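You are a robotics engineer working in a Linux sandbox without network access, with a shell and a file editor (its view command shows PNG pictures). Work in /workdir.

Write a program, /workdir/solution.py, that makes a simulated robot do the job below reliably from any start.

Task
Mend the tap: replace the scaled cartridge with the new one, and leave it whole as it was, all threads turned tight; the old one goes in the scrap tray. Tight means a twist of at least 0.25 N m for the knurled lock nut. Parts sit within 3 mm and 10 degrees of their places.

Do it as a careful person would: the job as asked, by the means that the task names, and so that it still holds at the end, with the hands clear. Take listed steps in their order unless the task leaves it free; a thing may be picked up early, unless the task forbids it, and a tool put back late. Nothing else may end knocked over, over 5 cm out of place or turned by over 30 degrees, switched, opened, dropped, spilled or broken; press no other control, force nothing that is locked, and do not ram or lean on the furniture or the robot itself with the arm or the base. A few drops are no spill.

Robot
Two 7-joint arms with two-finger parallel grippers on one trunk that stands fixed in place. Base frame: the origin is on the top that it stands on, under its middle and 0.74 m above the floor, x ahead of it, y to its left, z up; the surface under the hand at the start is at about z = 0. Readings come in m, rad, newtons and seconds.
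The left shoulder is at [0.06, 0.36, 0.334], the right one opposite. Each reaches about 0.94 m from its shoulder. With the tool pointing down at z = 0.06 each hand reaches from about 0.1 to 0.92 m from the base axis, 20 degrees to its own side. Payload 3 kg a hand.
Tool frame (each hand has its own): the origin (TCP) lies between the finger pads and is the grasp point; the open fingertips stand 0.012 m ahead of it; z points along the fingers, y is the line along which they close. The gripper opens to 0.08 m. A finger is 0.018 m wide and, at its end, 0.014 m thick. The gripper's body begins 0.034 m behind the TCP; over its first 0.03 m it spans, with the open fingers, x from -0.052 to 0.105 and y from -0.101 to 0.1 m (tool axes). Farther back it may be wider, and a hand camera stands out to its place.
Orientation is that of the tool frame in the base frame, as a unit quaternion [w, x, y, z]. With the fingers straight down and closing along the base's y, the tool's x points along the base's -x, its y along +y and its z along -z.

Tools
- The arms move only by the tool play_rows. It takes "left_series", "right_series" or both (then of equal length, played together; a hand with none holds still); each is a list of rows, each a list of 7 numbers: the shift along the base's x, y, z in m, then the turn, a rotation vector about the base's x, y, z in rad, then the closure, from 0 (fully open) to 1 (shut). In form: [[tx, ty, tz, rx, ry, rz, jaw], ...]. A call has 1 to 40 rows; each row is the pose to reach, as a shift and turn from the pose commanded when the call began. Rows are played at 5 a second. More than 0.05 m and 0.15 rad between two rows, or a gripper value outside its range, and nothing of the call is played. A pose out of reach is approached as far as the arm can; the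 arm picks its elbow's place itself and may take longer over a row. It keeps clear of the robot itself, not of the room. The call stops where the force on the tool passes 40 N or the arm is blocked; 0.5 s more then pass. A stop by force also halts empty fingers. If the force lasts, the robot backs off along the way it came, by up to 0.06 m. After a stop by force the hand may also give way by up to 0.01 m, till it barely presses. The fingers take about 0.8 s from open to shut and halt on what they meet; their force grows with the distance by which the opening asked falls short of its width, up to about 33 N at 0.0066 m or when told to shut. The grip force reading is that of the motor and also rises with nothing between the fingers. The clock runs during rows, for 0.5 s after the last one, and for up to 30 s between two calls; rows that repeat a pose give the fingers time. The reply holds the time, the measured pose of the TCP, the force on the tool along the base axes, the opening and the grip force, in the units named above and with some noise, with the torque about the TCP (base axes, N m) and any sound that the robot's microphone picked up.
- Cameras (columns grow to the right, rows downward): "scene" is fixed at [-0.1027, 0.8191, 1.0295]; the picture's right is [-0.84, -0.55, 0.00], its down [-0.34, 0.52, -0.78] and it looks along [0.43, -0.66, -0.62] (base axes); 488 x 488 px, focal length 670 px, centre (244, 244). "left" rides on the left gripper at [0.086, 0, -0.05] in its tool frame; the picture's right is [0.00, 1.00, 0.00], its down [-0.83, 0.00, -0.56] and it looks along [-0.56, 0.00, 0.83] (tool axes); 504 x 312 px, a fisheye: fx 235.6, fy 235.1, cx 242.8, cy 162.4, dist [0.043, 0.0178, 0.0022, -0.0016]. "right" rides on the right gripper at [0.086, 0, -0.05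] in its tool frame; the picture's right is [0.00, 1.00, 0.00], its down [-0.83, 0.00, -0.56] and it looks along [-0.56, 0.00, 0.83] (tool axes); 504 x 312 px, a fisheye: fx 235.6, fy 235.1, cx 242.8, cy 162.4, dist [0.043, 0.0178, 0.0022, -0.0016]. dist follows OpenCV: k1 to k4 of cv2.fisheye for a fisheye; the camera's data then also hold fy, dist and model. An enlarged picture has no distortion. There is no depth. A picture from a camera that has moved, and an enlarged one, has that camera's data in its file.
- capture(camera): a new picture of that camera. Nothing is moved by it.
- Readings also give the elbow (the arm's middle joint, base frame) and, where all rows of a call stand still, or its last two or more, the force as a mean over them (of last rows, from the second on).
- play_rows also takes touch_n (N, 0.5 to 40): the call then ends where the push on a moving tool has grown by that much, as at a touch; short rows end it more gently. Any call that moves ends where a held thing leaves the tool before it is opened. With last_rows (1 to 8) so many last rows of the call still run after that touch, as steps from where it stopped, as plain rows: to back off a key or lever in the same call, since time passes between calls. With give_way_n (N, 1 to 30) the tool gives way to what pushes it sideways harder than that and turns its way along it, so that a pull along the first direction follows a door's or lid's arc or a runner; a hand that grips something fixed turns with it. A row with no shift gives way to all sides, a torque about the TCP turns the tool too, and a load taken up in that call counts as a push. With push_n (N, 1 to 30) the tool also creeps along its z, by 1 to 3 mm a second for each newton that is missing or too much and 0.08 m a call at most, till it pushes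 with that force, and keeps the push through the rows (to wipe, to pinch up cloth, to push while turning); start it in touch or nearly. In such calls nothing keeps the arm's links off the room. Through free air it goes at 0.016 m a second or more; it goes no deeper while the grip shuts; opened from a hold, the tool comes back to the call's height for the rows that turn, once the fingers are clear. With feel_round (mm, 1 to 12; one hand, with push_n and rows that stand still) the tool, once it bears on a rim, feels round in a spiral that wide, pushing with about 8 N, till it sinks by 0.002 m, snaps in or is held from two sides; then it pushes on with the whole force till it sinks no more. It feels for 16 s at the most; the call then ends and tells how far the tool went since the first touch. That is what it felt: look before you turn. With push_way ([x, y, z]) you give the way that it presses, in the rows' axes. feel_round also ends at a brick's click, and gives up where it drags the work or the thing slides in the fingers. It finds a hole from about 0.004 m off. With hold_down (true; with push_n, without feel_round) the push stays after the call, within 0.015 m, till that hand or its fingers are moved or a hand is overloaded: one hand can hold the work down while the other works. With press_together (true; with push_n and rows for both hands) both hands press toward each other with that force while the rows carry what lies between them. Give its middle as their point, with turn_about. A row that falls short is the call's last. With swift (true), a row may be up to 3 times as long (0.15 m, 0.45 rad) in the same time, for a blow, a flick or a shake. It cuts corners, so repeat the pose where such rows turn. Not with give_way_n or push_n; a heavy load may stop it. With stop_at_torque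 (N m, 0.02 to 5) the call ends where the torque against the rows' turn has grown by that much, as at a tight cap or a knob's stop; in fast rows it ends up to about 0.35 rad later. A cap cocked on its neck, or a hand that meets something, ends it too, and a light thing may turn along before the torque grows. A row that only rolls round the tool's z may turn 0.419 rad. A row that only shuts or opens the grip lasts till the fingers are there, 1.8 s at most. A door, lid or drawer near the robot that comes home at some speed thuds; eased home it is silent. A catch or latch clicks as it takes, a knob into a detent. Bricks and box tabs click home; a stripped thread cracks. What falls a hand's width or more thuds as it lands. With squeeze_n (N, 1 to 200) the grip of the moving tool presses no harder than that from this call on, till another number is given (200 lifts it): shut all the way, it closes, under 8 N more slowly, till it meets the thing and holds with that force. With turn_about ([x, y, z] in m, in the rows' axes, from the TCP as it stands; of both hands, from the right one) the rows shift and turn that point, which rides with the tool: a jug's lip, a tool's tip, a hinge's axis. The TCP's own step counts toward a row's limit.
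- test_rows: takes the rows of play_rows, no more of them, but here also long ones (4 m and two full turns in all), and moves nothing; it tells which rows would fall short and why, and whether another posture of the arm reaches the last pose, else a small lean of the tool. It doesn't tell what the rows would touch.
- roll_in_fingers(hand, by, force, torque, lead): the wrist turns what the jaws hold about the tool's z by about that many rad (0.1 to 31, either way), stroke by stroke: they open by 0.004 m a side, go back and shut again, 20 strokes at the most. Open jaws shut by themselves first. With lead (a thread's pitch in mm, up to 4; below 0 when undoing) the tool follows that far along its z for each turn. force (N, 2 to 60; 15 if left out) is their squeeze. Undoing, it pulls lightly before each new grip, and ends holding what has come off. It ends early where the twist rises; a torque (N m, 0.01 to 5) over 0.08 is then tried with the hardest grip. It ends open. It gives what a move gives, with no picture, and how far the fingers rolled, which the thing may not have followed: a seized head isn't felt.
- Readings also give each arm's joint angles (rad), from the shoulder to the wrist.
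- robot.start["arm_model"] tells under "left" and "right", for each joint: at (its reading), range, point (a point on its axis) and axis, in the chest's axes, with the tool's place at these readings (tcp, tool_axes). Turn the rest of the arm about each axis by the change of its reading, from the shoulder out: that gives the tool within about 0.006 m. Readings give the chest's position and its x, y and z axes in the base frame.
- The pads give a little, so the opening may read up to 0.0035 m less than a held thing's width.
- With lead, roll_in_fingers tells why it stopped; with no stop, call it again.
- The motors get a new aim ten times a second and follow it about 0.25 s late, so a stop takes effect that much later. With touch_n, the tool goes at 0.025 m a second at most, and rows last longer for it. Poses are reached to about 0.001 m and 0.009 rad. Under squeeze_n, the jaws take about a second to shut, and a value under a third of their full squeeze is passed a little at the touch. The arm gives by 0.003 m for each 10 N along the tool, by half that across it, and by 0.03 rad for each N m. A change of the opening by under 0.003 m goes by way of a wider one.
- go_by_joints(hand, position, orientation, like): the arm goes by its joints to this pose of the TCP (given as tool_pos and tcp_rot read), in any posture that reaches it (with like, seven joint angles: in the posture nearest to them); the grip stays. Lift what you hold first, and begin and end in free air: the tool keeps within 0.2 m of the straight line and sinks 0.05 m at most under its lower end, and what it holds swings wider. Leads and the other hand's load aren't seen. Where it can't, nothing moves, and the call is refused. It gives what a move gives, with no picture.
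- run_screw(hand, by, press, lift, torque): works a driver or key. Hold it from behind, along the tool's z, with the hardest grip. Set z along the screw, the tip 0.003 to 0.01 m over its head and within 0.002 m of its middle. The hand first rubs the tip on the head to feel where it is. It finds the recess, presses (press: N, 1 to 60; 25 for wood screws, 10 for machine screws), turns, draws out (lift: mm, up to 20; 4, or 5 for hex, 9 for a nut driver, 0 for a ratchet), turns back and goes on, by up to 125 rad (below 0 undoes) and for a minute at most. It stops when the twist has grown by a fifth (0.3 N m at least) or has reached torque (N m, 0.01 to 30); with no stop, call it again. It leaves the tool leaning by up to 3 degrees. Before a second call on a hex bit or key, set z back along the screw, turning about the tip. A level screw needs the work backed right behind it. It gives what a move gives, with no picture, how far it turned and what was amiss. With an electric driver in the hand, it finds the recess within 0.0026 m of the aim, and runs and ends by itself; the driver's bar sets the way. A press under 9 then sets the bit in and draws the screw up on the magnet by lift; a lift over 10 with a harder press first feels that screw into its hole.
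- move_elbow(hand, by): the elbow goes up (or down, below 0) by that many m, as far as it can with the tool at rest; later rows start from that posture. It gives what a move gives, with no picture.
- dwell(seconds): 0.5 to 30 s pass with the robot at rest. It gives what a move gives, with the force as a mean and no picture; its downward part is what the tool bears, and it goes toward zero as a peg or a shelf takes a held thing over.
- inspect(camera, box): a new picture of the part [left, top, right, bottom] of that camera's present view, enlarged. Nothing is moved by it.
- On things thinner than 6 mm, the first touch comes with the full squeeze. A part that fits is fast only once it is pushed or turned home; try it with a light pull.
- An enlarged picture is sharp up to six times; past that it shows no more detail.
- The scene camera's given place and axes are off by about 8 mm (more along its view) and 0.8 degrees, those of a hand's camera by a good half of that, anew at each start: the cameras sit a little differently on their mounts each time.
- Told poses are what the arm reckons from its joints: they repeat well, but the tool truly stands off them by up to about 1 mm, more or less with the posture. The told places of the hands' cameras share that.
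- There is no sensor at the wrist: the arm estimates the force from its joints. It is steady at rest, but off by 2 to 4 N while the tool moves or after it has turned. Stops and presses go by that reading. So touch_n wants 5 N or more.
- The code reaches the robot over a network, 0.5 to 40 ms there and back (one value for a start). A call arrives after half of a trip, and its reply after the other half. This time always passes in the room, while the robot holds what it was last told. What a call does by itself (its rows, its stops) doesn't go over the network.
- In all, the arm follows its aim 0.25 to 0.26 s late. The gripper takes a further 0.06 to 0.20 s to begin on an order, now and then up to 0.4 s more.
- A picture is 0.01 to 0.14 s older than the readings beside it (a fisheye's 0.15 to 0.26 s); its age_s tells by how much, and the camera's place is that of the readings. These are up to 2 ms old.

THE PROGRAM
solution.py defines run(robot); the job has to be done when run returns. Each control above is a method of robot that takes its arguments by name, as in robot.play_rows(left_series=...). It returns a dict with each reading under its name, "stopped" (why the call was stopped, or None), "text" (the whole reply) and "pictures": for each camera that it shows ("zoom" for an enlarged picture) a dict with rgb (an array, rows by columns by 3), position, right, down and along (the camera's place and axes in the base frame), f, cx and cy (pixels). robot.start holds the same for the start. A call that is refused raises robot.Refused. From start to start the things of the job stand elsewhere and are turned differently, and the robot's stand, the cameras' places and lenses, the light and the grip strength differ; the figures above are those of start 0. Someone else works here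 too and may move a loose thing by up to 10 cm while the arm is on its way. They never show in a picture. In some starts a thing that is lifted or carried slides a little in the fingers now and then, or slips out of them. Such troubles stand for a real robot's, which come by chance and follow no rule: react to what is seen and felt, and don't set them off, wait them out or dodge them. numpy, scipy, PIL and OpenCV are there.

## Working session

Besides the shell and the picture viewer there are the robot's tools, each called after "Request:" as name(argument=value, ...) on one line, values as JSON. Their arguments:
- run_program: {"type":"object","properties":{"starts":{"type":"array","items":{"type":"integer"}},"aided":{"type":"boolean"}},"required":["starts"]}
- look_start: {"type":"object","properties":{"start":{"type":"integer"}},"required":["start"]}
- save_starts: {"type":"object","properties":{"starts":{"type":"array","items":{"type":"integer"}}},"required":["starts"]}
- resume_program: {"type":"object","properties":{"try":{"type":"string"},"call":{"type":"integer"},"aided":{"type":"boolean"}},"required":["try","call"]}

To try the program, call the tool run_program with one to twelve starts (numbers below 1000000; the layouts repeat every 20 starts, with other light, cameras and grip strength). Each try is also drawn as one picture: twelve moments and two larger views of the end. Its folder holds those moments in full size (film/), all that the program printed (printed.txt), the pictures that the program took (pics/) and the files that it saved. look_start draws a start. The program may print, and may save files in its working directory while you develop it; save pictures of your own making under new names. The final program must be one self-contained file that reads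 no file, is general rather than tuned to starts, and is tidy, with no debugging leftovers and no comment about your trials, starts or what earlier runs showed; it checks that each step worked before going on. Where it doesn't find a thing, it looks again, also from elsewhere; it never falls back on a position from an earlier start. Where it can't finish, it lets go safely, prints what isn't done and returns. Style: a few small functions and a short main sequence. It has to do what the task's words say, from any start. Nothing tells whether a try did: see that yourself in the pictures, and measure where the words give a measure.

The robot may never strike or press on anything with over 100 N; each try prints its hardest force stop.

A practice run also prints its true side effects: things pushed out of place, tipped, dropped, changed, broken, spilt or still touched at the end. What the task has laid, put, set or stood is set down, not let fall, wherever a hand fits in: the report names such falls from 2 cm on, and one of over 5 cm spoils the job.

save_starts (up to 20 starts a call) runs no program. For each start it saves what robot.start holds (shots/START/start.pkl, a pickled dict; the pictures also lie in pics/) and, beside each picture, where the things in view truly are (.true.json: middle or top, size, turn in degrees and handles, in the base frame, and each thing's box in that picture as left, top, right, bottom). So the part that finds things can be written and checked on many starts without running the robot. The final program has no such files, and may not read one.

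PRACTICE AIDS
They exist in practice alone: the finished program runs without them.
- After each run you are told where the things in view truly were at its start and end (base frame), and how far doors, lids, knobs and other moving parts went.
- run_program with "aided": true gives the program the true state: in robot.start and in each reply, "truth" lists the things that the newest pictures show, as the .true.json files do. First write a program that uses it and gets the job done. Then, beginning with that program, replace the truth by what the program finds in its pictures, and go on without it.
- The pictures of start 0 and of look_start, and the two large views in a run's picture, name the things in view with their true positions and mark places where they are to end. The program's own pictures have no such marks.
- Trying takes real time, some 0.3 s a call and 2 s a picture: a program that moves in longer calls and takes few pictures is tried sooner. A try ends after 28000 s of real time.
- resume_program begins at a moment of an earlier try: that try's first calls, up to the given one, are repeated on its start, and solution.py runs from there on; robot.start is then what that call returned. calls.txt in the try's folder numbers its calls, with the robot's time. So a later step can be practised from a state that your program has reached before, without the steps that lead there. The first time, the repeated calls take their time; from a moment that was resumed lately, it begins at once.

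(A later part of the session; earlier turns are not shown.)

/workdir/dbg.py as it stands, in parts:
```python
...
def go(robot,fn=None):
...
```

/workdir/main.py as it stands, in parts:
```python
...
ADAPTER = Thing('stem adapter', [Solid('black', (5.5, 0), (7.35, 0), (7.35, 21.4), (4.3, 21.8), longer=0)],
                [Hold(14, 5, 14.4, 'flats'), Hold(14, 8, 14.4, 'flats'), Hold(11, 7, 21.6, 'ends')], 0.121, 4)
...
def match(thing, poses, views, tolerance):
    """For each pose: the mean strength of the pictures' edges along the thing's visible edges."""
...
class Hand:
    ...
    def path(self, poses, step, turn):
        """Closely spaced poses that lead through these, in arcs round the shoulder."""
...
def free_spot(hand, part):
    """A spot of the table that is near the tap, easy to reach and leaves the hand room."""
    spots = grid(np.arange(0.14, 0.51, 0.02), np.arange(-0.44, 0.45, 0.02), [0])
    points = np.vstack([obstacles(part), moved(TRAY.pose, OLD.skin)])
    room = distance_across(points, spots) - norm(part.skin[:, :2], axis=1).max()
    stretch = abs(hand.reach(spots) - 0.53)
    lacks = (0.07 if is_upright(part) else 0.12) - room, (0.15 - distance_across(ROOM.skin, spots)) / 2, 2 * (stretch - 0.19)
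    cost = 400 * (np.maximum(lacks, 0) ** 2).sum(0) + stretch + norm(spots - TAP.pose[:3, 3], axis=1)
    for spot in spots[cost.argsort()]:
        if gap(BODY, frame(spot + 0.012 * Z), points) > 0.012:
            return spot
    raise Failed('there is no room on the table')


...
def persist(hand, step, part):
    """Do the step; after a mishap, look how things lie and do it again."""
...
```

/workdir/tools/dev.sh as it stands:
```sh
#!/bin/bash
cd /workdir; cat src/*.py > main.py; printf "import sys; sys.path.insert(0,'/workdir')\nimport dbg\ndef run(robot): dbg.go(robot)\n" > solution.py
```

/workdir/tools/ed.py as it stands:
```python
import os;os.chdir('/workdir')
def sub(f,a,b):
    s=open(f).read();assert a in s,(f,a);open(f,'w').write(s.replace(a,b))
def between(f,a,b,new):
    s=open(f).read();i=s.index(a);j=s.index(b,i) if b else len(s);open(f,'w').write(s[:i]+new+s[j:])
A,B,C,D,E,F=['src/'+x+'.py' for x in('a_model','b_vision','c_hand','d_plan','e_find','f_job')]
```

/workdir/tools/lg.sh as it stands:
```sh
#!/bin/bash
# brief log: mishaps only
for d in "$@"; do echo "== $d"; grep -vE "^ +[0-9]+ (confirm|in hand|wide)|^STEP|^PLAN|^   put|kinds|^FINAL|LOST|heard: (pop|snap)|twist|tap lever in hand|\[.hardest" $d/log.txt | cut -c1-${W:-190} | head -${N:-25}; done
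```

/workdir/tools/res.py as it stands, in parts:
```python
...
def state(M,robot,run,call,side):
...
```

View /tmp/m.png

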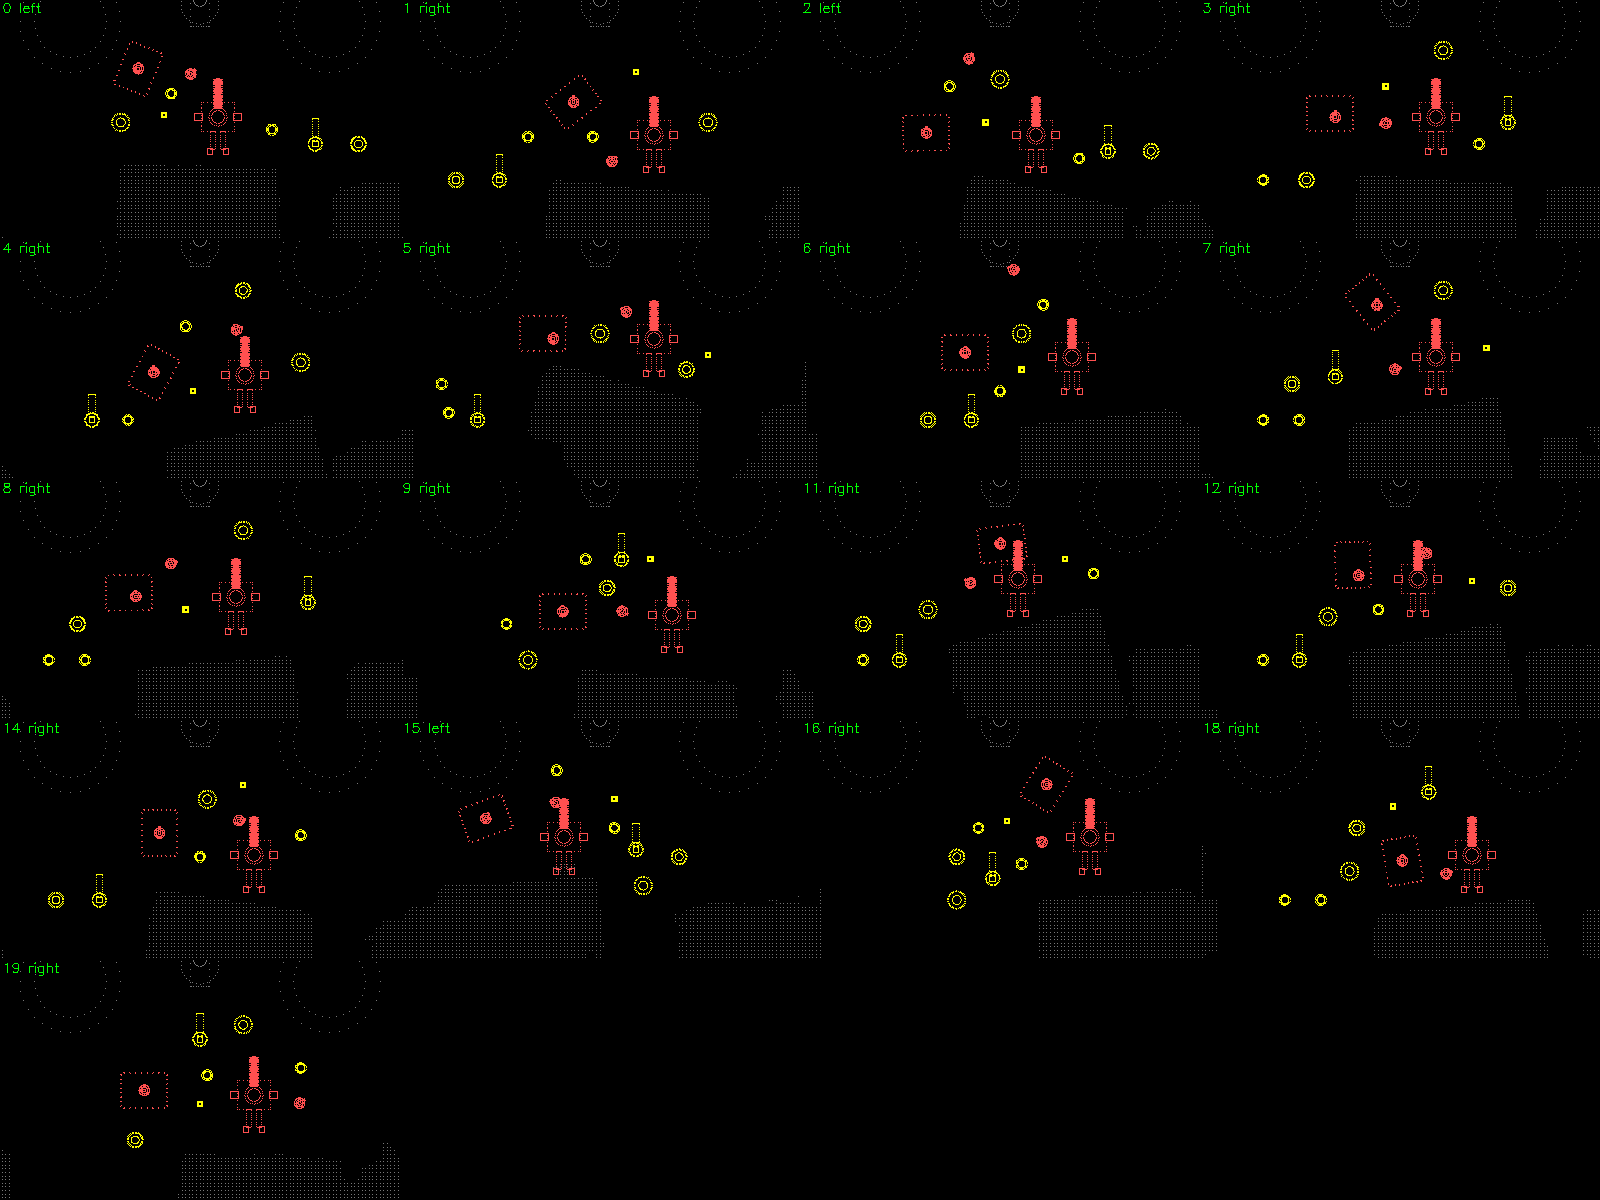

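```bash
cd /workdir && python - <<'E'
import sys;sys.path.insert(0,'tools')
from ed import *
sub(D,"np.arange(0.14, 0.51, 0.02)","np.arange(0.2, 0.51, 0.02)")
E
timeout 560 python tools/sim.py 3 4 5 7 8 11 15 19 | cut -c1-200; cp /tmp/m.png /tmp/m2.png; grep -n "STEP put_on stem" runs/042_start55/log.txt
cat > solution.py <<'E'
import sys; sys.path[:0]=['/workdir','/workdir/tools']
import dbg,res,numpy as np
def exp(M,robot):
    hand=res.state(M,robot,'042_start55',600,'left');M.ADAPTER.seen=False
    for s in [(M.put_on,M.ADAPTER),(M.put_on,M.LEVER),(M.check_scrapped,M.OLD)]: M.persist(hand,*s)
def run(robot): dbg.go(robot,exp)
E
```

```text
3 right 20s [] . . . . . . . 105>0 . . . . . .
4 right 16s [] . . . . . . . 17>90 . . . . . .
5 right 17s [] . . . . . . . 55>0 . . . . . .
7 right 16s [] . . . . . . . 107>180 . . . . . .
8 right 17s ['heat l h4 lean 0 aside 7 room 1.9', 'heat l h4 lean 0 aside 7 room 1.9'] . . . . . . . 110>180 . . . . . .
11 right 20s [] . . . . . . . 6. . . . . . .
15 left 16s ['new ca h65 lean 0 aside -4 room 2.2'] . . . . . 15>45 0>-30 -107>180 45>15 . . . . .
19 right 18s [] . . . . . . . 123>180 . . . . . .
171:STEP put_on stem adapter 588 811.9
179:STEP put_on stem adapter 599 822.0
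194:STEP put_on stem adapter 630 848.1
204:STEP put_on stem adapter 649 867.0
214:STEP put_on stem adapter 668 885.5
224:STEP put_on stem adapter 687 904.6
```

View /tmp/m2.png

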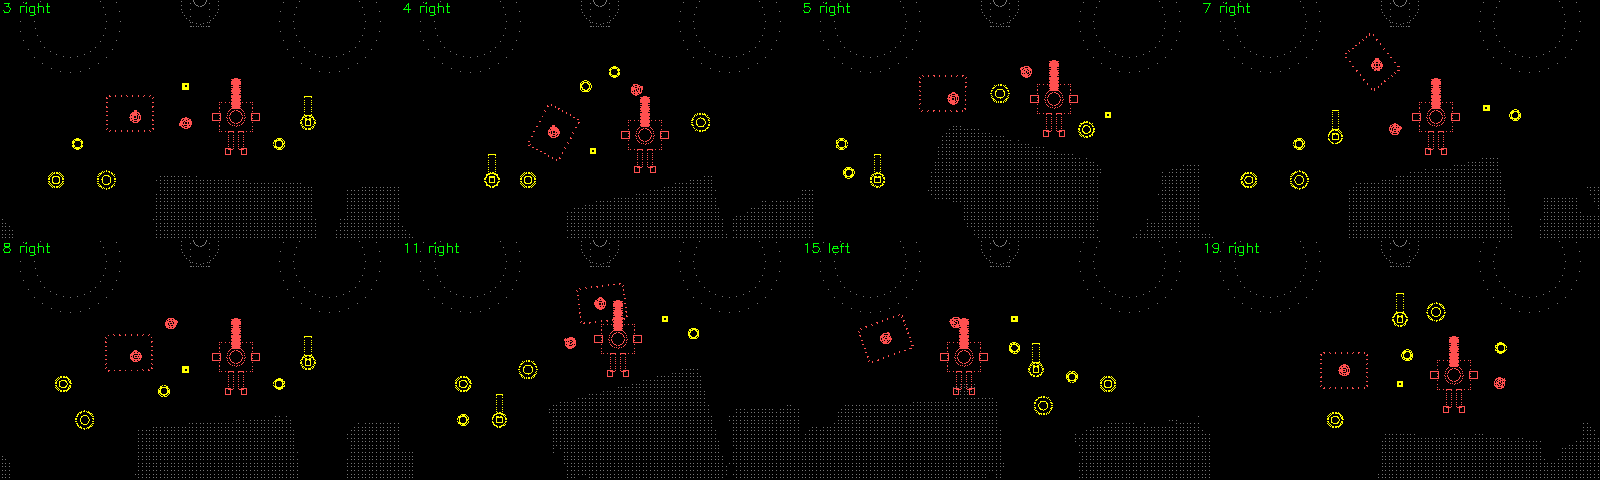

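Request:
resume_program(try="042_start55", call=602, aided=true)

```text
start 55: the program ran to its end; ended at 988 s after 116 calls; force stops 0; side effects: none; picture: runs/044_start55/film.png
truly, at the start (base frame, m): new cartridge middle [0.229, -0.123, 0.037], turned -17.0 degrees; tap lever middle [0.299, -0.1, 0.14], turned -90.0 degrees; dome cover middle [0.325, -0.1, 0.1], turned -90.0 degrees; scrap top [0.269, -0.325, 0.004], turned -70.0 degrees; leaflet middle [0.548, -0.223, 0.133], turned -86.0 degrees; scrap tray middle [0.269, -0.325, 0.015], turned -70.0 degrees
truly, at the end (base frame, m): tap lever middle [0.298, -0.101, 0.14], turned -90.0 degrees; dome cover middle [0.325, -0.1, 0.1], turned -90.0 degrees; scaled cartridge middle [0.266, -0.326, 0.041], turned -90.0 degrees; scrap top [0.269, -0.325, 0.004], turned -70.0 degrees; scrap tray middle [0.269, -0.325, 0.015], turned -70.0 degrees; leaflet middle [0.548, -0.223, 0.133], turned -86.0 degrees
truly, parts that move: tool box lid turns from 0 (shut) to 105 (open) degrees: -0 at the start, -0 to -0 on the way, -0 at the end
```

```bash
cd /workdir && d=$(ls -d runs/0* | tail -1); echo $d; sed -E 's/ +/ /g' $d/log.txt | cut -c1-190 | head -40
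```

```text
runs/044_start55
STEP put_on stem adapter 0 826.2
 3 confirm scrap tray 0.48 shift [ 0. -0.1 0. ] yaw -0.2 tilt 0.0 | err [-1.6 -0.1 -0.2] yaw -0 tilt 0
 4 confirm scaled cartridge 0.43 shift [-0. -0. 0.] yaw 0.8 tilt 0.0 | err [-1.4 -0. -0.7] yaw 1 tilt 0
 5 confirm tap lever 0.45 shift [ 0.8 -0.5 0. ] yaw 0.4 tilt 0.0 | err [-0.8 -0.5 0.3] yaw 1 tilt 0
 kinds [0.05 0.05 0.04] 14 examine stem adapter 0.05 shift [-52.2 -54.8 -0. ] yaw 151.4 tilt 0.0 | err [ 3.9 15.1 -0.1] yaw -27 tilt 0
 !! 15 ['left hand out of reach, approached as far as the arm can: row 3 (row 3: the arm would meet the other arm; short by 0.005 m and 0.0 rad)']
 17 wide stem adapter 0.48 shift [-58.2 -70.1 -0. ] yaw 178.7 tilt 0.0 | err [-2.1 -0.1 -0.1] yaw 1 tilt 0
 kinds [0.57 0.34 0.48] 26 examine stem adapter 0.57 shift [-57.7 -70. -0. ] yaw 88.0 tilt 0.0 | err [-1.6 -0.1 -0.1] yaw -0 tilt 0
PLAN stem adapter 14 flats to tilt 0 [ 0.082 -0.208 0.022 -1.606 -0.349 0. ] [ 0.321 -0.1 0.143 -0.001 -0.349 0. ] room 2.5 cost 2.27
 !! 33 ['left hand out of reach, approached as far as the arm can: row 35 (row 35: the arm would meet the other arm; short by 0.006 m and 0.0 rad)']
 !! 34 ['left hand out of reach, approached as far as the arm can: row 1 (row 1: the arm would meet the other arm; short by 0.035 m and 0.0 rad)']
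 36 confirm stem adapter 0.58 shift [0.1 1.2 0. ] yaw -0.1 tilt 0.0 | err [-1.4 1.1 -0.1] yaw -0 tilt 0
 !! 37 ['left hand out of reach, approached as far as the arm can: row 1 (row 1: the arm would meet the other arm; short by 0.01 m and 0.0 rad)']
 !! 38 ['left hand out of reach, approached as far as the arm can: row 1 (row 1: the arm would meet the other arm; short by 0.01 m and 0.0 rad)']
 !! 39 ['left hand out of reach, approached as far as the arm can: row 1 (row 1: the arm would meet the other arm; short by 0.01 m and 0.0 rad)']
stem adapter: the hand did not get to its place
STEP put_on stem adapter 39 869.6
 43 confirm scrap tray 0.48 shift [0.2 0.2 0. ] yaw 0.2 tilt 0.0 | err [-1.5 0.1 -0.2] yaw -0 tilt 0
 44 confirm scaled cartridge 0.42 shift [0.3 0.2 0. ] yaw -0.2 tilt 0.0 | err [-1.1 0.2 -0.7] yaw 1 tilt 0
 45 confirm tap lever 0.44 shift [-0. 0.1 -0. ] yaw -0.5 tilt 0.0 | err [-0.8 -0.2 0.3] yaw -0 tilt 0
 kinds [0.55 0.32 0.46] 54 examine stem adapter 0.55 shift [-0.3 -1.3 -0. ] yaw -179.4 tilt 0.0 | err [-1.7 -0.1 -0.1] yaw 0 tilt 0
PLAN stem adapter 14 flats to tilt 0 [ 0.081 -0.208 0.022 -1.598 -0.349 0. ] [ 0.321 -0.1 0.143 -0.001 -0.349 0. ] room 2.5 cost 2.60
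 61 confirm stem adapter 0.44 shift [0.5 0.8 0. ] yaw 0.0 tilt 0.0 | err [-1.2 0.7 -0.1] yaw 0 tilt 0
 !! 69 ['left hand out of reach, approached as far as the arm can: row 35 (row 35: the arm would meet the other arm; short by 0.004 m and 0.0 rad)']
 !! 70 ['left hand out of reach, approached as far as the arm can: row 1 (row 1: the arm would meet the other arm; short by 0.003 m and 0.0 rad)']
 !! 71 ['left hand out of reach, approached as far as the arm can: row 1 (row 1: the arm would meet the other arm; short by 0.003 m and 0.0 rad)']
 !! 72 ['left hand out of reach, approached as far as the arm can: row 1 (row 1: the arm would meet the other arm; short by 0.003 m and 0.0 rad)']
 !! 73 ['left hand out of reach, approached as far as the arm can: row 1 (row 1: the arm would meet the other arm; short by 0.013 m and 0.0 rad)']
 75 in hand stem adapter 0.40 shift [-0.4 -0.2 0.2] yaw -1.8 tilt 1.6 | err [-0.4 0.2 -0.4] yaw -1 tilt 0
 put stem adapter [-0. 0.3 16.1] [-0.3 -1.3 0.7]
 !! 80 ['the left tool went since the first touch: [-0.0009, 0.0007, 0.0001]', 'stopped in row 5 (left hand): it sank and bears again, or is held from two sides; the commanded pose is now th
 put stem adapter [-1. 0.3 -0.3] [ 0.1 -0.1 2.1]
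 85 confirm stem adapter 0.39 shift [-1.2 0.1 0. ] yaw 0.1 tilt 0.0 | err [-1.1 0.1 -0.1] yaw 0 tilt 0
STEP put_on tap lever 85 949.1
 88 confirm scrap tray 0.47 shift [-0.1 -0.3 0. ] yaw 0.1 tilt 0.0 | err [-1.6 -0.1 -0.2] yaw -0 tilt 0
 89 confirm scaled cartridge 0.41 shift [-0.2 -0.1 0. ] yaw -0.7 tilt 0.0 | err [-1.3 0.1 -0.7] yaw 0 tilt 0
 90 confirm tap lever 0.46 shift [-0.6 0.2 0. ] yaw 0.2 tilt 0.0 | err [-1.4 -0.1 0.3] yaw 0 tilt 0
PLAN tap lever 11 round to tilt 0 [ 0.36 0.1 0.014 -0.014 0. 0. ] [ 0.324 -0.1 0.143 -0.001 0. 0. ] room 7.3 cost 0.02
 95 confirm tap lever 0.42 shift [-0.2 0.2 0. ] yaw -0.1 tilt 0.0 | err [-1.7 0.1 0.3] yaw 0 tilt 0
 104 in hand tap lever 0.40 shift [ 1.4 0.1 -0.7] yaw 0.2 tilt 0.0 | err [-0.3 -0.2 -0.7] yaw -1 tilt 0
```

```bash
cd /workdir
tools/dev.sh; cp -r src /tmp/src_045
```

```text
(no output)
```

Request:
run_program(starts=[108,109,110,111,112,113,114,115,116], aided=true)

```text
start 108: the program ran to its end; ended at 927 s after 665 calls; force stops 0; side effects: none; picture: runs/045_start108/film.png
truly, at the start (base frame, m): new cartridge middle [0.24, -0.082, 0.037], turned 103.0 degrees; tap lever middle [0.299, 0.1, 0.14], turned -90.0 degrees; dome cover middle [0.325, 0.1, 0.1], turned -90.0 degrees; scrap top [0.315, -0.2, 0.004], turned -90.0 degrees; tool box lid middle [0.614, 0.62, 0.167], turned to -0.0 degrees (shut 0.0, open 105.0); leaflet middle [0.609, 0.048, 0.133], turned -86.0 degrees; tool box middle [0.615, 0.62, 0.062], turned -87.0 degrees
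truly, at the end (base frame, m): new cartridge middle [0.324, 0.1, 0.102], turned -90.0 degrees; tap lever middle [0.3, 0.1, 0.14], turned -90.0 degrees; dome cover middle [0.325, 0.1, 0.1], turned -90.0 degrees; scaled cartridge middle [0.322, -0.18, 0.041], turned -90.0 degrees; scrap top [0.315, -0.2, 0.004], turned -90.0 degrees; tool box lid middle [0.614, 0.62, 0.167], turned to -0.0 degrees (shut 0.0, open 105.0)
truly, parts that move: tool box lid turns from 0 (shut) to 105 (open) degrees: -0 at the start, -0 to -0 on the way, -0 at the end

start 109: the program ran to its end; ended at 981 s after 681 calls; force stops 0; side effects: none; picture: runs/045_start109/film.png
truly, at the start (base frame, m): new cartridge middle [0.364, 0.067, 0.037], turned 151.0 degrees; tap lever middle [0.349, 0.2, 0.14], turned -90.0 degrees; dome cover middle [0.375, 0.2, 0.1], turned -90.0 degrees; scrap top [0.365, -0.1, 0.004], turned -90.0 degrees; leaflet middle [0.641, 0.15, 0.133], turned -96.0 degrees; tool box lid middle [0.664, 0.72, 0.167], turned to -0.0 degrees (shut 0.0, open 105.0); scrap tray middle [0.365, -0.1, 0.015], turned -90.0 degrees; tool box middle [0.665, 0.72, 0.062], turned -87.0 degrees
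truly, at the end (base frame, m): new cartridge middle [0.373, 0.2, 0.102], turned -89.0 degrees; tap lever middle [0.348, 0.2, 0.139], turned -90.0 degrees; dome cover middle [0.375, 0.2, 0.1], turned -90.0 degrees; scaled cartridge middle [0.363, -0.101, 0.041], turned -89.0 degrees; scrap top [0.365, -0.1, 0.004], turned -90.0 degrees; tool box lid middle [0.664, 0.72, 0.167], turned to -0.0 degrees (shut 0.0, open 105.0)
truly, parts that move: tool box lid turns from 0 (shut) to 105 (open) degrees: -0 at the start, -0 to -0 on the way, -0 at the end

start 110: the program ran to its end; ended at 885 s after 642 calls; force stops 0; side effects: none; picture: runs/045_start110/film.png
truly, at the start (base frame, m): new cartridge middle [0.354, -0.041, 0.037], turned -146.0 degrees; tap lever middle [0.349, 0.15, 0.14], turned -90.0 degrees; dome cover middle [0.375, 0.15, 0.1], turned -90.0 degrees; scrap top [0.365, -0.15, 0.004], turned -90.0 degrees; leaflet middle [0.634, 0.154, 0.133], turned -104.0 degrees; tool box lid middle [0.664, 0.67, 0.167], turned to -0.0 degrees (shut 0.0, open 105.0); scrap tray middle [0.365, -0.15, 0.015], turned -90.0 degrees
truly, at the end (base frame, m): new cartridge middle [0.374, 0.15, 0.102], turned -90.0 degrees; tap lever middle [0.349, 0.149, 0.14], turned -90.0 degrees; dome cover middle [0.375, 0.15, 0.1], turned -90.0 degrees; scaled cartridge middle [0.364, -0.15, 0.041], turned -89.0 degrees; scrap top [0.365, -0.15, 0.004], turned -90.0 degrees; tool box lid middle [0.664, 0.67, 0.167], turned to -0.0 degrees (shut 0.0, open 105.0)
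truly, parts that move: tool box lid turns from 0 (shut) to 105 (open) degrees: -0 at the start, -0 to -0 on the way, -0 at the end

start 111: the program ran to its end; ended at 1018 s after 719 calls; force stops 0; side effects: none; picture: runs/045_start111/film.png
truly, at the start (base frame, m): new cartridge middle [0.288, -0.081, 0.037], turned -49.0 degrees; tap lever middle [0.249, 0.05, 0.14], turned -90.0 degrees; dome cover middle [0.275, 0.05, 0.1], turned -90.0 degrees; scrap top [0.179, 0.006, 0.004], turned 97.0 degrees; tool box lid middle [0.564, 0.57, 0.167], turned to -0.0 degrees (shut 0.0, open 105.0); leaflet middle [0.504, 0.086, 0.133], turned -75.0 degrees; tool box middle [0.565, 0.57, 0.062], turned -87.0 degrees
truly, at the end (base frame, m): new cartridge middle [0.274, 0.05, 0.102], turned -90.0 degrees; tap lever middle [0.249, 0.05, 0.14], turned -90.0 degrees; dome cover middle [0.275, 0.05, 0.1], turned -90.0 degrees; scaled cartridge middle [0.179, 0.001, 0.041], turned -90.0 degrees; scrap top [0.179, 0.006, 0.004], turned 97.0 degrees; tool box lid middle [0.564, 0.57, 0.167], turned to -0.0 degrees (shut 0.0, open 105.0); tool box middle [0.565, 0.57, 0.062], turned -87.0 degrees
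truly, parts that move: tool box lid turns from 0 (shut) to 105 (open) degrees: -0 at the start, -0 to -0 on the way, -0 at the end

start 112: the program ran to its end; ended at 969 s after 664 calls; force stops 1, the hardest at 40 N; side effects: none; picture: runs/045_start112/film.png
truly, at the start (base frame, m): new cartridge middle [0.21, 0.083, 0.037], turned -148.0 degrees; tap lever middle [0.249, 0.05, 0.14], turned -90.0 degrees; dome cover middle [0.275, 0.05, 0.1], turned -90.0 degrees; scrap top [0.243, -0.123, 0.004], turned -177.0 degrees; tool box lid middle [0.564, 0.57, 0.167], turned to -0.0 degrees (shut 0.0, open 105.0); tool box middle [0.565, 0.57, 0.062], turned -87.0 degrees; leaflet middle [0.534, 0.092, 0.133], turned -78.0 degrees
truly, at the end (base frame, m): new cartridge middle [0.273, 0.05, 0.102], turned -91.0 degrees; tap lever middle [0.249, 0.05, 0.141], turned -90.0 degrees; dome cover middle [0.275, 0.05, 0.1], turned -90.0 degrees; scaled cartridge middle [0.258, -0.114, 0.041], turned -90.0 degrees; scrap top [0.243, -0.123, 0.004], turned -177.0 degrees; tool box lid middle [0.564, 0.57, 0.167], turned to -0.0 degrees (shut 0.0, open 105.0); tool box middle [0.565, 0.57, 0.062], turned -87.0 degrees
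truly, parts that move: tool box lid turns from 0 (shut) to 105 (open) degrees: -0 at the start, -0 to -0 on the way, -0 at the end

start 113: the program ran to its end; ended at 901 s after 635 calls; force stops 0; side effects: none; picture: runs/045_start113/film.png
truly, at the start (base frame, m): new cartridge middle [0.17, 0.09, 0.037], turned -61.0 degrees; tap lever middle [0.349, 0.15, 0.14], turned -90.0 degrees; dome cover middle [0.375, 0.15, 0.1], turned -90.0 degrees; scrap top [0.365, -0.15, 0.004], turned -90.0 degrees; leaflet middle [0.637, 0.225, 0.133], turned -87.0 degrees; tool box lid middle [0.664, 0.67, 0.167], turned to -0.0 degrees (shut 0.0, open 105.0)
truly, at the end (base frame, m): new cartridge middle [0.373, 0.15, 0.102], turned -90.0 degrees; tap lever middle [0.348, 0.151, 0.139], turned -90.0 degrees; dome cover middle [0.375, 0.15, 0.1], turned -90.0 degrees; scaled cartridge middle [0.363, -0.149, 0.041], turned -90.0 degrees; scrap top [0.365, -0.15, 0.004], turned -90.0 degrees; tool box lid middle [0.664, 0.67, 0.167], turned to -0.0 degrees (shut 0.0, open 105.0)
truly, parts that move: tool box lid turns from 0 (shut) to 105 (open) degrees: -0 at the start, -0 to -0 on the way, -0 at the end

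start 114: the program ran to its end; ended at 1012 s after 717 calls; force stops 0; side effects: none; picture: runs/045_start114/film.png
truly, at the start (base frame, m): new cartridge middle [0.272, 0.109, 0.037], turned 78.0 degrees; tap lever middle [0.349, 0.15, 0.14], turned -90.0 degrees; dome cover middle [0.375, 0.15, 0.1], turned -90.0 degrees; scrap top [0.309, -0.113, 0.004], turned 0.0 degrees; leaflet middle [0.594, 0.08, 0.133], turned -99.0 degrees; tool box lid middle [0.664, 0.67, 0.167], turned to -0.0 degrees (shut 0.0, open 105.0)
truly, at the end (base frame, m): new cartridge middle [0.374, 0.15, 0.102], turned -89.0 degrees; tap lever middle [0.349, 0.15, 0.139], turned -90.0 degrees; dome cover middle [0.375, 0.15, 0.1], turned -90.0 degrees; scaled cartridge middle [0.307, -0.113, 0.041], turned -90.0 degrees; scrap top [0.309, -0.113, 0.004], turned 0.0 degrees; tool box lid middle [0.664, 0.67, 0.167], turned to -0.0 degrees (shut 0.0, open 105.0)
truly, parts that move: tool box lid turns from 0 (shut) to 105 (open) degrees: -0 at the start, -0 to -0 on the way, -0 at the end

start 115: the program ran to its end; ended at 860 s after 634 calls; force stops 0; side effects: none; picture: runs/045_start115/film.png
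truly, at the start (base frame, m): new cartridge middle [0.23, -0.123, 0.037], turned -17.0 degrees; tap lever middle [0.299, -0.1, 0.14], turned -90.0 degrees; dome cover middle [0.325, -0.1, 0.1], turned -90.0 degrees; scrap top [0.269, -0.325, 0.004], turned -70.0 degrees; leaflet middle [0.548, -0.223, 0.133], turned -86.0 degrees; scrap tray middle [0.269, -0.325, 0.015], turned -70.0 degrees
truly, at the end (base frame, m): tap lever middle [0.299, -0.101, 0.14], turned -90.0 degrees; dome cover middle [0.325, -0.1, 0.1], turned -90.0 degrees; scaled cartridge middle [0.268, -0.323, 0.041], turned -89.0 degrees; scrap top [0.269, -0.325, 0.004], turned -70.0 degrees; tool box lid middle [0.614, 0.42, 0.167], turned to -0.0 degrees (shut 0.0, open 105.0)
truly, parts that move: tool box lid turns from 0 (shut) to 105 (open) degrees: -0 at the start, -0 to -0 on the way, -0 at the end

start 116: the program ran to its end; ended at 885 s after 637 calls; force stops 0; side effects: none; picture: runs/045_start116/film.png
truly, at the start (base frame, m): new cartridge middle [0.338, 0.123, 0.037], turned -35.0 degrees; tap lever middle [0.299, 0.25, 0.14], turned -90.0 degrees; dome cover middle [0.325, 0.25, 0.1], turned -90.0 degrees; scrap top [0.176, 0.133, 0.004], turned -32.0 degrees; tool box lid middle [0.614, 0.77, 0.167], turned to -0.0 degrees (shut 0.0, open 105.0); leaflet middle [0.589, 0.327, 0.133], turned -87.0 degrees
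truly, at the end (base frame, m): new cartridge middle [0.323, 0.25, 0.102], turned -90.0 degrees; tap lever middle [0.299, 0.25, 0.141], turned -90.0 degrees; dome cover middle [0.325, 0.25, 0.1], turned -90.0 degrees; scaled cartridge middle [0.173, 0.134, 0.041], turned -90.0 degrees; scrap top [0.176, 0.133, 0.004], turned -32.0 degrees; tool box lid middle [0.614, 0.77, 0.167], turned to -0.0 degrees (shut 0.0, open 105.0)
truly, parts that move: tool box lid turns from 0 (shut) to 105 (open) degrees: -0 at the start, -0 to -0 on the way, -0 at the end
```

```bash
cd /workdir; W=150 N=40 tools/lg.sh runs/045_* | grep -v "^CAL\|^TIME\|would fall short" | sed -E 's/ +/ /g'; grep -h "twist (" runs/045*/log.txt | sed -E 's/.*, ([0-9.]+)\], ([-0-9.]+),.*/\1:\2/' | tr '\n' ' '
```

```text
== runs/045_start108
 !! 623 ['the right tool went since the first touch: [-0.0008, -0.0002, -0.0163]', 'stopped in row 5 (right hand): it sank and bears again, or is he
== runs/045_start109
 ** 619 886.7 tap lever MOVED [0.175, 0.081, 0.012] -90.0 -> [0.164, 0.015, 0.012] -82.0 tilt 0
 ** 620 887.7 tap lever MOVED [0.164, 0.015, 0.012] -82.0 -> [0.158, -0.017, 0.012] -80.0 tilt 0
tap lever: it is not where it was
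== runs/045_start110
== runs/045_start111
 ~~ 385 529.3 new cartridge in hand [ 0.4 1. 32. 0.5 0. ] -> [ 2. 0.4 32.3 0. 0. ] at [0.273, 0.05, 0.143]
thrust ring: it is not where it was
 ** 422 572.6 thrust ring MOVED [0.28, 0.301, 0.004] -90.0 -> [0.335, 0.361, 0.004] -90.0 tilt 0
== runs/045_start112
 ~~ 237 339.4 knurled lock nut in hand [ 0.4 -0.6 13.3 -138.8 0. ] -> [ -1.1 -1.5 13.4 -138.3 2. ] at [0.274, 0.05, 0.098]
 ~~ 300 433.7 thrust ring in hand [ 1.3 -1.2 9.5 0.2 0. ] -> [1.2 1. 8. 0.2 1. ] at [0.398, -0.359, 0.024]
 ~~ 414 579.6 thrust ring in hand [0.4 1.2 8.9 0.3 0. ] -> [ 0.7 -0.7 9.7 0.2 0. ] at [0.274, 0.05, 0.16]
 !! 458 ['stopped in row 5 (right hand): the force on the tool passed its limit at 40 N (the readings are from after the stop); the commanded pose i
 ~~ 490 685.4 knurled lock nut in hand [ -0.1 -1.1 11.8 118.6 0. ] -> [ 1.5 -0.5 11.5 118.3 0. ] at [0.275, 0.05, 0.097]
 ~~ 497 699.6 knurled lock nut in hand [ -1.6 -0.9 13.9 -129.5 0. ] -> [ 0.6 -0.3 13.3 -130.9 0. ] at [0.275, 0.05, 0.096]
 ~~ 584 852.9 dome cover in hand [1.5 1.4 9.9 0.2 0. ] -> [ 2. -0.7 10.6 -0.2 0. ] at [0.274, 0.049, 0.182]
 !! 622 ['the right tool went since the first touch: [0.0, -0.0006, 0.0001]', 'stopped in row 5 (right hand): it sank and bears again, or is held fr
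== runs/045_start113
== runs/045_start114
 ** 622 885.7 stem adapter MOVED [0.321, 0.021, 0.011] -90.0 -> [0.326, 0.019, 0.011] -90.0 tilt 0
 ** 623 889.0 stem adapter MOVED [0.326, 0.019, 0.011] -90.0 -> [0.395, -0.002, 0.011] -101.0 tilt 0
stem adapter: the fingers did not close on it
== runs/045_start115
== runs/045_start116
0.093:-14.0 0.093:-14.0 0.093:-9.0 0.093:-13.0 0.093:-3.0 0.093:-13.0 0.093:-10.0 0.093:-11.0 0.093:-1.0 0.093:-6.0 0.093:2.0 0.093:-9.0 0.093:-2.0 0.093:-9.0 0.093:-3.0 0.093:-5.0 0.093:-9.0 0.093:-11.0 
```

```bash
cd /workdir; grep -B8 -A8 "passed its limit" runs/045_start112/log.txt | sed -E 's/ +/ /g' | cut -c1-170; grep "^CAL" runs/045_start112/log.txt; python - <<'E'
import glob,re,collections
st=collections.defaultdict(list)
for f in sorted(glob.glob('/workdir/runs/04[25]*/log.txt')+glob.glob('/workdir/runs/035*/log.txt')):
    for l in open(f):
        m=re.match(r'   put (.*?) \[(.*?)\] \[(.*?)\]',l)
        if m:
            z=float(m[2].split()[2])
            if z>2 or z<-2.5: print(f[14:-8],l.strip())
E
```

```text
 430 confirm heat limit ring 0.59 shift [-0.1 0.5 0. ] yaw 0.0 tilt 0.0 | err [ 0. -0.3 -0.6] yaw -0 tilt 0
 431 confirm dome cover 0.37 shift [-0.2 1. 0. ] yaw 0.0 tilt 0.0 | err [ 0.5 -0.5 -0.3] yaw -0 tilt 0
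 432 confirm stem adapter 0.62 shift [0.2 0.4 0. ] yaw -0.2 tilt 0.0 | err [ 0.8 0.7 -0.1] yaw 1 tilt 0
 433 confirm tap lever 0.07 shift [1.4 8.4 0. ] yaw 6.8 tilt 0.0 | err [1.8 4.3 0.3] yaw 7 tilt 0
 436 confirm tap lever 0.40 shift [-0.3 0.5 0. ] yaw 0.0 tilt 0.0 | err [-0.1 -0.6 0.3] yaw 0 tilt 0
PLAN knurled lock nut 26 round to tilt 0 [ 0.299 0.301 0.031 -0.002 0. 0. ] [ 0.276 0.05 0.112 -0.002 0. 0. ] room 6.6 cost 0.04
 441 confirm knurled lock nut 0.42 shift [ 1. -0.9 0. ] yaw 0.0 tilt 0.0 | err [ 2.2 0. -0.5] yaw -7 tilt 0
 453 in hand knurled lock nut 0.47 shift [-1.4 0. 1.1] yaw -0.0 tilt 0.4 | err [0.4 0.6 1.6] yaw -7 tilt 0
 !! 458 ['stopped in row 5 (right hand): the force on the tool passed its limit at 40 N (the readings are from after the stop); the commanded pose is now the measured one
 put knurled lock nut [ 0.5 -0.1 0.3] [-0.4 -0.4 0. ]
 462 confirm knurled lock nut 0.35 shift [0.5 0. 0. ] yaw 0.0 tilt 0.0 | err [ 1.1 0.5 -0. ] yaw -9 tilt 0
STEP tighten knurled lock nut 462 650.0
 465 confirm scrap tray 0.51 shift [-0. -0.4 0. ] yaw -0.2 tilt 0.0 | err [ 0.4 -0.4 -0.2] yaw -0 tilt 0
 466 confirm scaled cartridge 0.34 shift [-0.1 -0.4 -0. ] yaw -0.3 tilt 0.0 | err [ 0.1 -0.5 -0.7] yaw -1 tilt 0
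 467 confirm heat limit ring 0.55 shift [-0. -0.7 0. ] yaw 0.0 tilt 0.0 | err [-0. -1. -0.6] yaw -0 tilt 0
 468 confirm dome cover 0.06 shift [-0.1 -2.2 0. ] yaw 0.0 tilt 0.0 | err [ 0.4 -2.8 -0.3] yaw -0 tilt 0
 469 confirm stem adapter 0.61 shift [ 0.9 -1.2 -0. ] yaw 0.4 tilt 0.0 | err [ 1.6 -0.5 -0.1] yaw 1 tilt 0
CAL [ 0.2756  0.0505  0.0011 -0.0017 -0.0009 -0.0002  0.0045  0.0138 -0.0076  0.0057] [0.13 0.27 0.07 0.25 0.17 0.15 0.24 0.17 0.23 0.19]
035_start1 put knurled lock nut [0.1 0.5 2.3] [0.3 0.2 2.8]
035_start10 put knurled lock nut [0.2 0.5 3.5] [-0.1 -0.4  1. ]
035_start13 put knurled lock nut [0.3 0.1 2.4] [ 0.1 -1.1  1.1]
035_start13 put stem adapter [ 0.7  0.6 17.1] [-0.3 -0.9 -0.3]
035_start7 put stem adapter [-0.6  0.6 14.4] [0.  1.7 0.5]
042_start102 put knurled lock nut [-0.3 -0.2  6.2] [-0.3  0.6 -1. ]
042_start102 put stem adapter [ 0.3 -0.2 16. ] [ 0.4 -0.3  2.6]
045_start108 put stem adapter [ 0.8  0.1 17. ] [-0.4 -0.7  0.9]
045_start112 put stem adapter [-0.1  0.3 16.7] [-0.1  0.2  0.7]
```

Request:
run_program(starts=[117,118,119,120,121,122,123,124,125,126], aided=true)

```text
start 117: the program ran to its end; ended at 934 s after 658 calls; force stops 0; side effects: none; picture: runs/046_start117/film.png
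truly, at the start (base frame, m): new cartridge middle [0.379, -0.026, 0.037], turned -23.0 degrees; tap lever middle [0.299, 0.1, 0.14], turned -90.0 degrees; dome cover middle [0.325, 0.1, 0.1], turned -90.0 degrees; scrap top [0.211, -0.054, 0.004], turned -75.0 degrees; leaflet middle [0.568, 0.165, 0.133], turned -105.0 degrees; tool box lid middle [0.614, 0.62, 0.167], turned to -0.0 degrees (shut 0.0, open 105.0); tool box middle [0.615, 0.62, 0.062], turned -87.0 degrees
truly, at the end (base frame, m): new cartridge middle [0.323, 0.1, 0.102], turned -90.0 degrees; tap lever middle [0.299, 0.101, 0.14], turned -91.0 degrees; dome cover middle [0.325, 0.1, 0.1], turned -90.0 degrees; scaled cartridge middle [0.21, -0.054, 0.041], turned -90.0 degrees; scrap top [0.211, -0.054, 0.004], turned -75.0 degrees; tool box lid middle [0.614, 0.62, 0.167], turned to -0.0 degrees (shut 0.0, open 105.0)
truly, parts that move: tool box lid turns from 0 (shut) to 105 (open) degrees: -0 at the start, -0 to -0 on the way, -0 at the end

start 118: the program ran to its end; ended at 1043 s after 711 calls; force stops 0; side effects: none; picture: runs/046_start118/film.png
truly, at the start (base frame, m): new cartridge middle [0.428, 0.124, 0.037], turned -148.0 degrees; tap lever middle [0.349, 0.2, 0.14], turned -90.0 degrees; dome cover middle [0.375, 0.2, 0.1], turned -90.0 degrees; scrap top [0.397, 0.008, 0.004], turned -170.0 degrees; leaflet middle [0.619, 0.155, 0.133], turned -85.0 degrees; scrap tray middle [0.397, 0.008, 0.015], turned -170.0 degrees
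truly, at the end (base frame, m): new cartridge middle [0.373, 0.2, 0.102], turned -90.0 degrees; tap lever middle [0.348, 0.2, 0.14], turned -90.0 degrees; dome cover middle [0.375, 0.2, 0.1], turned -90.0 degrees; scaled cartridge middle [0.395, 0.008, 0.041], turned -90.0 degrees; scrap top [0.397, 0.008, 0.004], turned -170.0 degrees; tool box lid middle [0.664, 0.72, 0.167], turned to -0.0 degrees (shut 0.0, open 105.0)
truly, parts that move: tool box lid turns from 0 (shut) to 105 (open) degrees: -0 at the start, -0 to -0 on the way, -0 at the end

start 119: the program ran to its end; ended at 944 s after 683 calls; force stops 0; side effects: none; picture: runs/046_start119/film.png
truly, at the start (base frame, m): new cartridge middle [0.401, 0.282, 0.037], turned -147.0 degrees; tap lever middle [0.349, 0.15, 0.14], turned -90.0 degrees; dome cover middle [0.375, 0.15, 0.1], turned -90.0 degrees; scrap top [0.365, -0.15, 0.004], turned -90.0 degrees; leaflet middle [0.651, 0.168, 0.133], turned -92.0 degrees; scrap tray middle [0.365, -0.15, 0.015], turned -90.0 degrees; tool box lid middle [0.664, 0.67, 0.167], turned to -0.0 degrees (shut 0.0, open 105.0)
truly, at the end (base frame, m): new cartridge middle [0.374, 0.15, 0.102], turned -90.0 degrees; tap lever middle [0.349, 0.15, 0.14], turned -90.0 degrees; dome cover middle [0.375, 0.15, 0.1], turned -90.0 degrees; scaled cartridge middle [0.364, -0.149, 0.041], turned -90.0 degrees; scrap top [0.365, -0.15, 0.004], turned -90.0 degrees; tool box lid middle [0.664, 0.67, 0.167], turned to -0.0 degrees (shut 0.0, open 105.0)
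truly, parts that move: tool box lid turns from 0 (shut) to 105 (open) degrees: -0 at the start, -0 to -0 on the way, -0 at the end

start 120: the program ran to its end; ended at 933 s after 639 calls; force stops 1, the hardest at 40 N; side effects: none; picture: runs/046_start120/film.png
truly, at the start (base frame, m): new cartridge middle [0.208, -0.03, 0.037], turned -42.0 degrees; tap lever middle [0.299, 0.05, 0.14], turned -90.0 degrees; dome cover middle [0.325, 0.05, 0.1], turned -90.0 degrees; tool box lid middle [0.614, 0.57, 0.167], turned to -0.0 degrees (shut 0.0, open 105.0); leaflet middle [0.559, -0.004, 0.133], turned -92.0 degrees
truly, at the end (base frame, m): tap lever middle [0.299, 0.05, 0.14], turned -90.0 degrees; dome cover middle [0.325, 0.05, 0.1], turned -90.0 degrees; scaled cartridge middle [0.184, -0.169, 0.041], turned -90.0 degrees; scrap top [0.186, -0.169, 0.004], turned -23.0 degrees; tool box lid middle [0.614, 0.57, 0.167], turned to -0.0 degrees (shut 0.0, open 105.0)
truly, parts that move: tool box lid turns from 0 (shut) to 105 (open) degrees: -0 at the start, -0 to -0 on the way, -0 at the end

start 121: the program ran to its end; ended at 1001 s after 673 calls; force stops 0; side effects: none; picture: runs/046_start121/film.png
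truly, at the start (base frame, m): new cartridge middle [0.449, 0.026, 0.037], turned -134.0 degrees; tap lever middle [0.349, 0.15, 0.14], turned -90.0 degrees; dome cover middle [0.375, 0.15, 0.1], turned -90.0 degrees; scrap top [0.284, -0.076, 0.004], turned 127.0 degrees; leaflet middle [0.622, 0.068, 0.133], turned -96.0 degrees; tool box lid middle [0.664, 0.67, 0.167], turned to -0.0 degrees (shut 0.0, open 105.0); tool box middle [0.665, 0.67, 0.062], turned -87.0 degrees
truly, at the end (base frame, m): new cartridge middle [0.374, 0.15, 0.102], turned -90.0 degrees; tap lever middle [0.349, 0.151, 0.14], turned -90.0 degrees; dome cover middle [0.375, 0.15, 0.1], turned -90.0 degrees; scaled cartridge middle [0.282, -0.076, 0.041], turned -90.0 degrees; scrap top [0.284, -0.076, 0.004], turned 127.0 degrees; tool box lid middle [0.664, 0.67, 0.167], turned to -0.0 degrees (shut 0.0, open 105.0)
truly, parts that move: tool box lid turns from 0 (shut) to 105 (open) degrees: -0 at the start, -0 to -0 on the way, -0 at the end

start 122: the program ran to its end; ended at 1049 s after 727 calls; force stops 6, the hardest at 40 N; side effects: none; picture: runs/046_start122/film.png
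truly, at the start (base frame, m): new cartridge middle [0.153, -0.087, 0.037], turned -29.0 degrees; tap lever middle [0.349, 0.1, 0.14], turned -90.0 degrees; dome cover middle [0.375, 0.1, 0.1], turned -90.0 degrees; scrap top [0.365, -0.2, 0.004], turned -90.0 degrees; leaflet middle [0.616, 0.113, 0.133], turned -102.0 degrees; scrap tray middle [0.365, -0.2, 0.015], turned -90.0 degrees
truly, at the end (base frame, m): tap lever middle [0.349, 0.1, 0.14], turned -90.0 degrees; dome cover middle [0.375, 0.1, 0.1], turned -90.0 degrees; scaled cartridge middle [0.363, -0.201, 0.041], turned -90.0 degrees; scrap top [0.365, -0.2, 0.004], turned -90.0 degrees; tool box lid middle [0.664, 0.62, 0.167], turned to -0.0 degrees (shut 0.0, open 105.0)
truly, parts that move: tool box lid turns from 0 (shut) to 105 (open) degrees: -0 at the start, -0 to -0 on the way, -0 at the end

start 123: the program ran to its end; ended at 986 s after 698 calls; force stops 0; side effects: none; picture: runs/046_start123/film.png
truly, at the start (base frame, m): new cartridge middle [0.344, -0.043, 0.037], turned 15.0 degrees; tap lever middle [0.299, 0.1, 0.14], turned -90.0 degrees; dome cover middle [0.325, 0.1, 0.1], turned -90.0 degrees; scrap top [0.315, -0.2, 0.004], turned -90.0 degrees; leaflet middle [0.599, 0.097, 0.133], turned -94.0 degrees; tool box lid middle [0.614, 0.62, 0.167], turned to -0.0 degrees (shut 0.0, open 105.0)
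truly, at the end (base frame, m): new cartridge middle [0.323, 0.1, 0.102], turned -90.0 degrees; tap lever middle [0.299, 0.1, 0.14], turned -89.0 degrees; dome cover middle [0.325, 0.1, 0.1], turned -75.0 degrees; scaled cartridge middle [0.324, -0.18, 0.041], turned -90.0 degrees; scrap top [0.315, -0.2, 0.004], turned -90.0 degrees; tool box lid middle [0.614, 0.62, 0.167], turned to -0.0 degrees (shut 0.0, open 105.0)
truly, parts that move: tool box lid turns from 0 (shut) to 105 (open) degrees: -0 at the start, -0 to -0 on the way, -0 at the end

start 124: the program ran to its end; ended at 923 s after 649 calls; force stops 0; side effects: none; picture: runs/046_start124/film.png
truly, at the start (base frame, m): new cartridge middle [0.249, 0.078, 0.037], turned 5.0 degrees; tap lever middle [0.349, 0.1, 0.14], turned -90.0 degrees; dome cover middle [0.375, 0.1, 0.1], turned -90.0 degrees; scrap top [0.367, -0.142, 0.004], turned 153.0 degrees; scrap tray middle [0.367, -0.142, 0.015], turned 153.0 degrees; leaflet middle [0.631, 0.128, 0.133], turned -76.0 degrees; tool box lid middle [0.664, 0.62, 0.167], turned to -0.0 degrees (shut 0.0, open 105.0)
truly, at the end (base frame, m): new cartridge middle [0.373, 0.1, 0.102], turned -89.0 degrees; tap lever middle [0.348, 0.101, 0.14], turned -90.0 degrees; dome cover middle [0.375, 0.1, 0.1], turned -90.0 degrees; scaled cartridge middle [0.365, -0.143, 0.041], turned -90.0 degrees; scrap top [0.367, -0.142, 0.004], turned 153.0 degrees; tool box lid middle [0.664, 0.62, 0.167], turned to -0.0 degrees (shut 0.0, open 105.0)
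truly, parts that move: tool box lid turns from 0 (shut) to 105 (open) degrees: -0 at the start, -0 to -0 on the way, -0 at the end

start 125: the program ran to its end; ended at 1018 s after 679 calls; force stops 0; side effects: none; picture: runs/046_start125/film.png
truly, at the start (base frame, m): new cartridge middle [0.199, 0.069, 0.037], turned -115.0 degrees; tap lever middle [0.249, 0.15, 0.14], turned -90.0 degrees; dome cover middle [0.275, 0.15, 0.1], turned -90.0 degrees; scrap top [0.265, -0.15, 0.004], turned -90.0 degrees; leaflet middle [0.501, 0.046, 0.133], turned -105.0 degrees; tool box lid middle [0.564, 0.67, 0.167], turned to -0.0 degrees (shut 0.0, open 105.0); scrap tray middle [0.265, -0.15, 0.015], turned -90.0 degrees; tool box middle [0.565, 0.67, 0.062], turned -87.0 degrees
truly, at the end (base frame, m): new cartridge middle [0.274, 0.15, 0.102], turned -90.0 degrees; tap lever middle [0.249, 0.15, 0.14], turned -90.0 degrees; dome cover middle [0.275, 0.15, 0.1], turned -90.0 degrees; scaled cartridge middle [0.273, -0.126, 0.041], turned -90.0 degrees; scrap top [0.265, -0.15, 0.004], turned -90.0 degrees; tool box lid middle [0.564, 0.67, 0.167], turned to -0.0 degrees (shut 0.0, open 105.0); tool box middle [0.565, 0.67, 0.062], turned -87.0 degrees
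truly, parts that move: tool box lid turns from 0 (shut) to 105 (open) degrees: -0 at the start, -0 to -0 on the way, -0 at the end

start 126: the program ran to its end; ended at 951 s after 670 calls; force stops 0; side effects: none; picture: runs/046_start126/film.png
truly, at the start (base frame, m): new cartridge middle [0.082, 0.037, 0.037], turned -24.0 degrees; tap lever middle [0.299, 0.2, 0.14], turned -90.0 degrees; dome cover middle [0.325, 0.2, 0.1], turned -90.0 degrees; scrap top [0.315, -0.1, 0.004], turned -90.0 degrees; leaflet middle [0.6, 0.277, 0.133], turned -85.0 degrees
truly, at the end (base frame, m): new cartridge middle [0.323, 0.201, 0.102], turned -91.0 degrees; tap lever middle [0.3, 0.2, 0.141], turned -90.0 degrees; dome cover middle [0.325, 0.2, 0.1], turned -89.0 degrees; scaled cartridge middle [0.313, -0.101, 0.041], turned -90.0 degrees; scrap top [0.315, -0.1, 0.004], turned -90.0 degrees; tool box lid middle [0.614, 0.72, 0.167], turned to -0.0 degrees (shut 0.0, open 105.0)
truly, parts that move: tool box lid turns from 0 (shut) to 105 (open) degrees: -0 at the start, -0 to -0 on the way, -0 at the end
```

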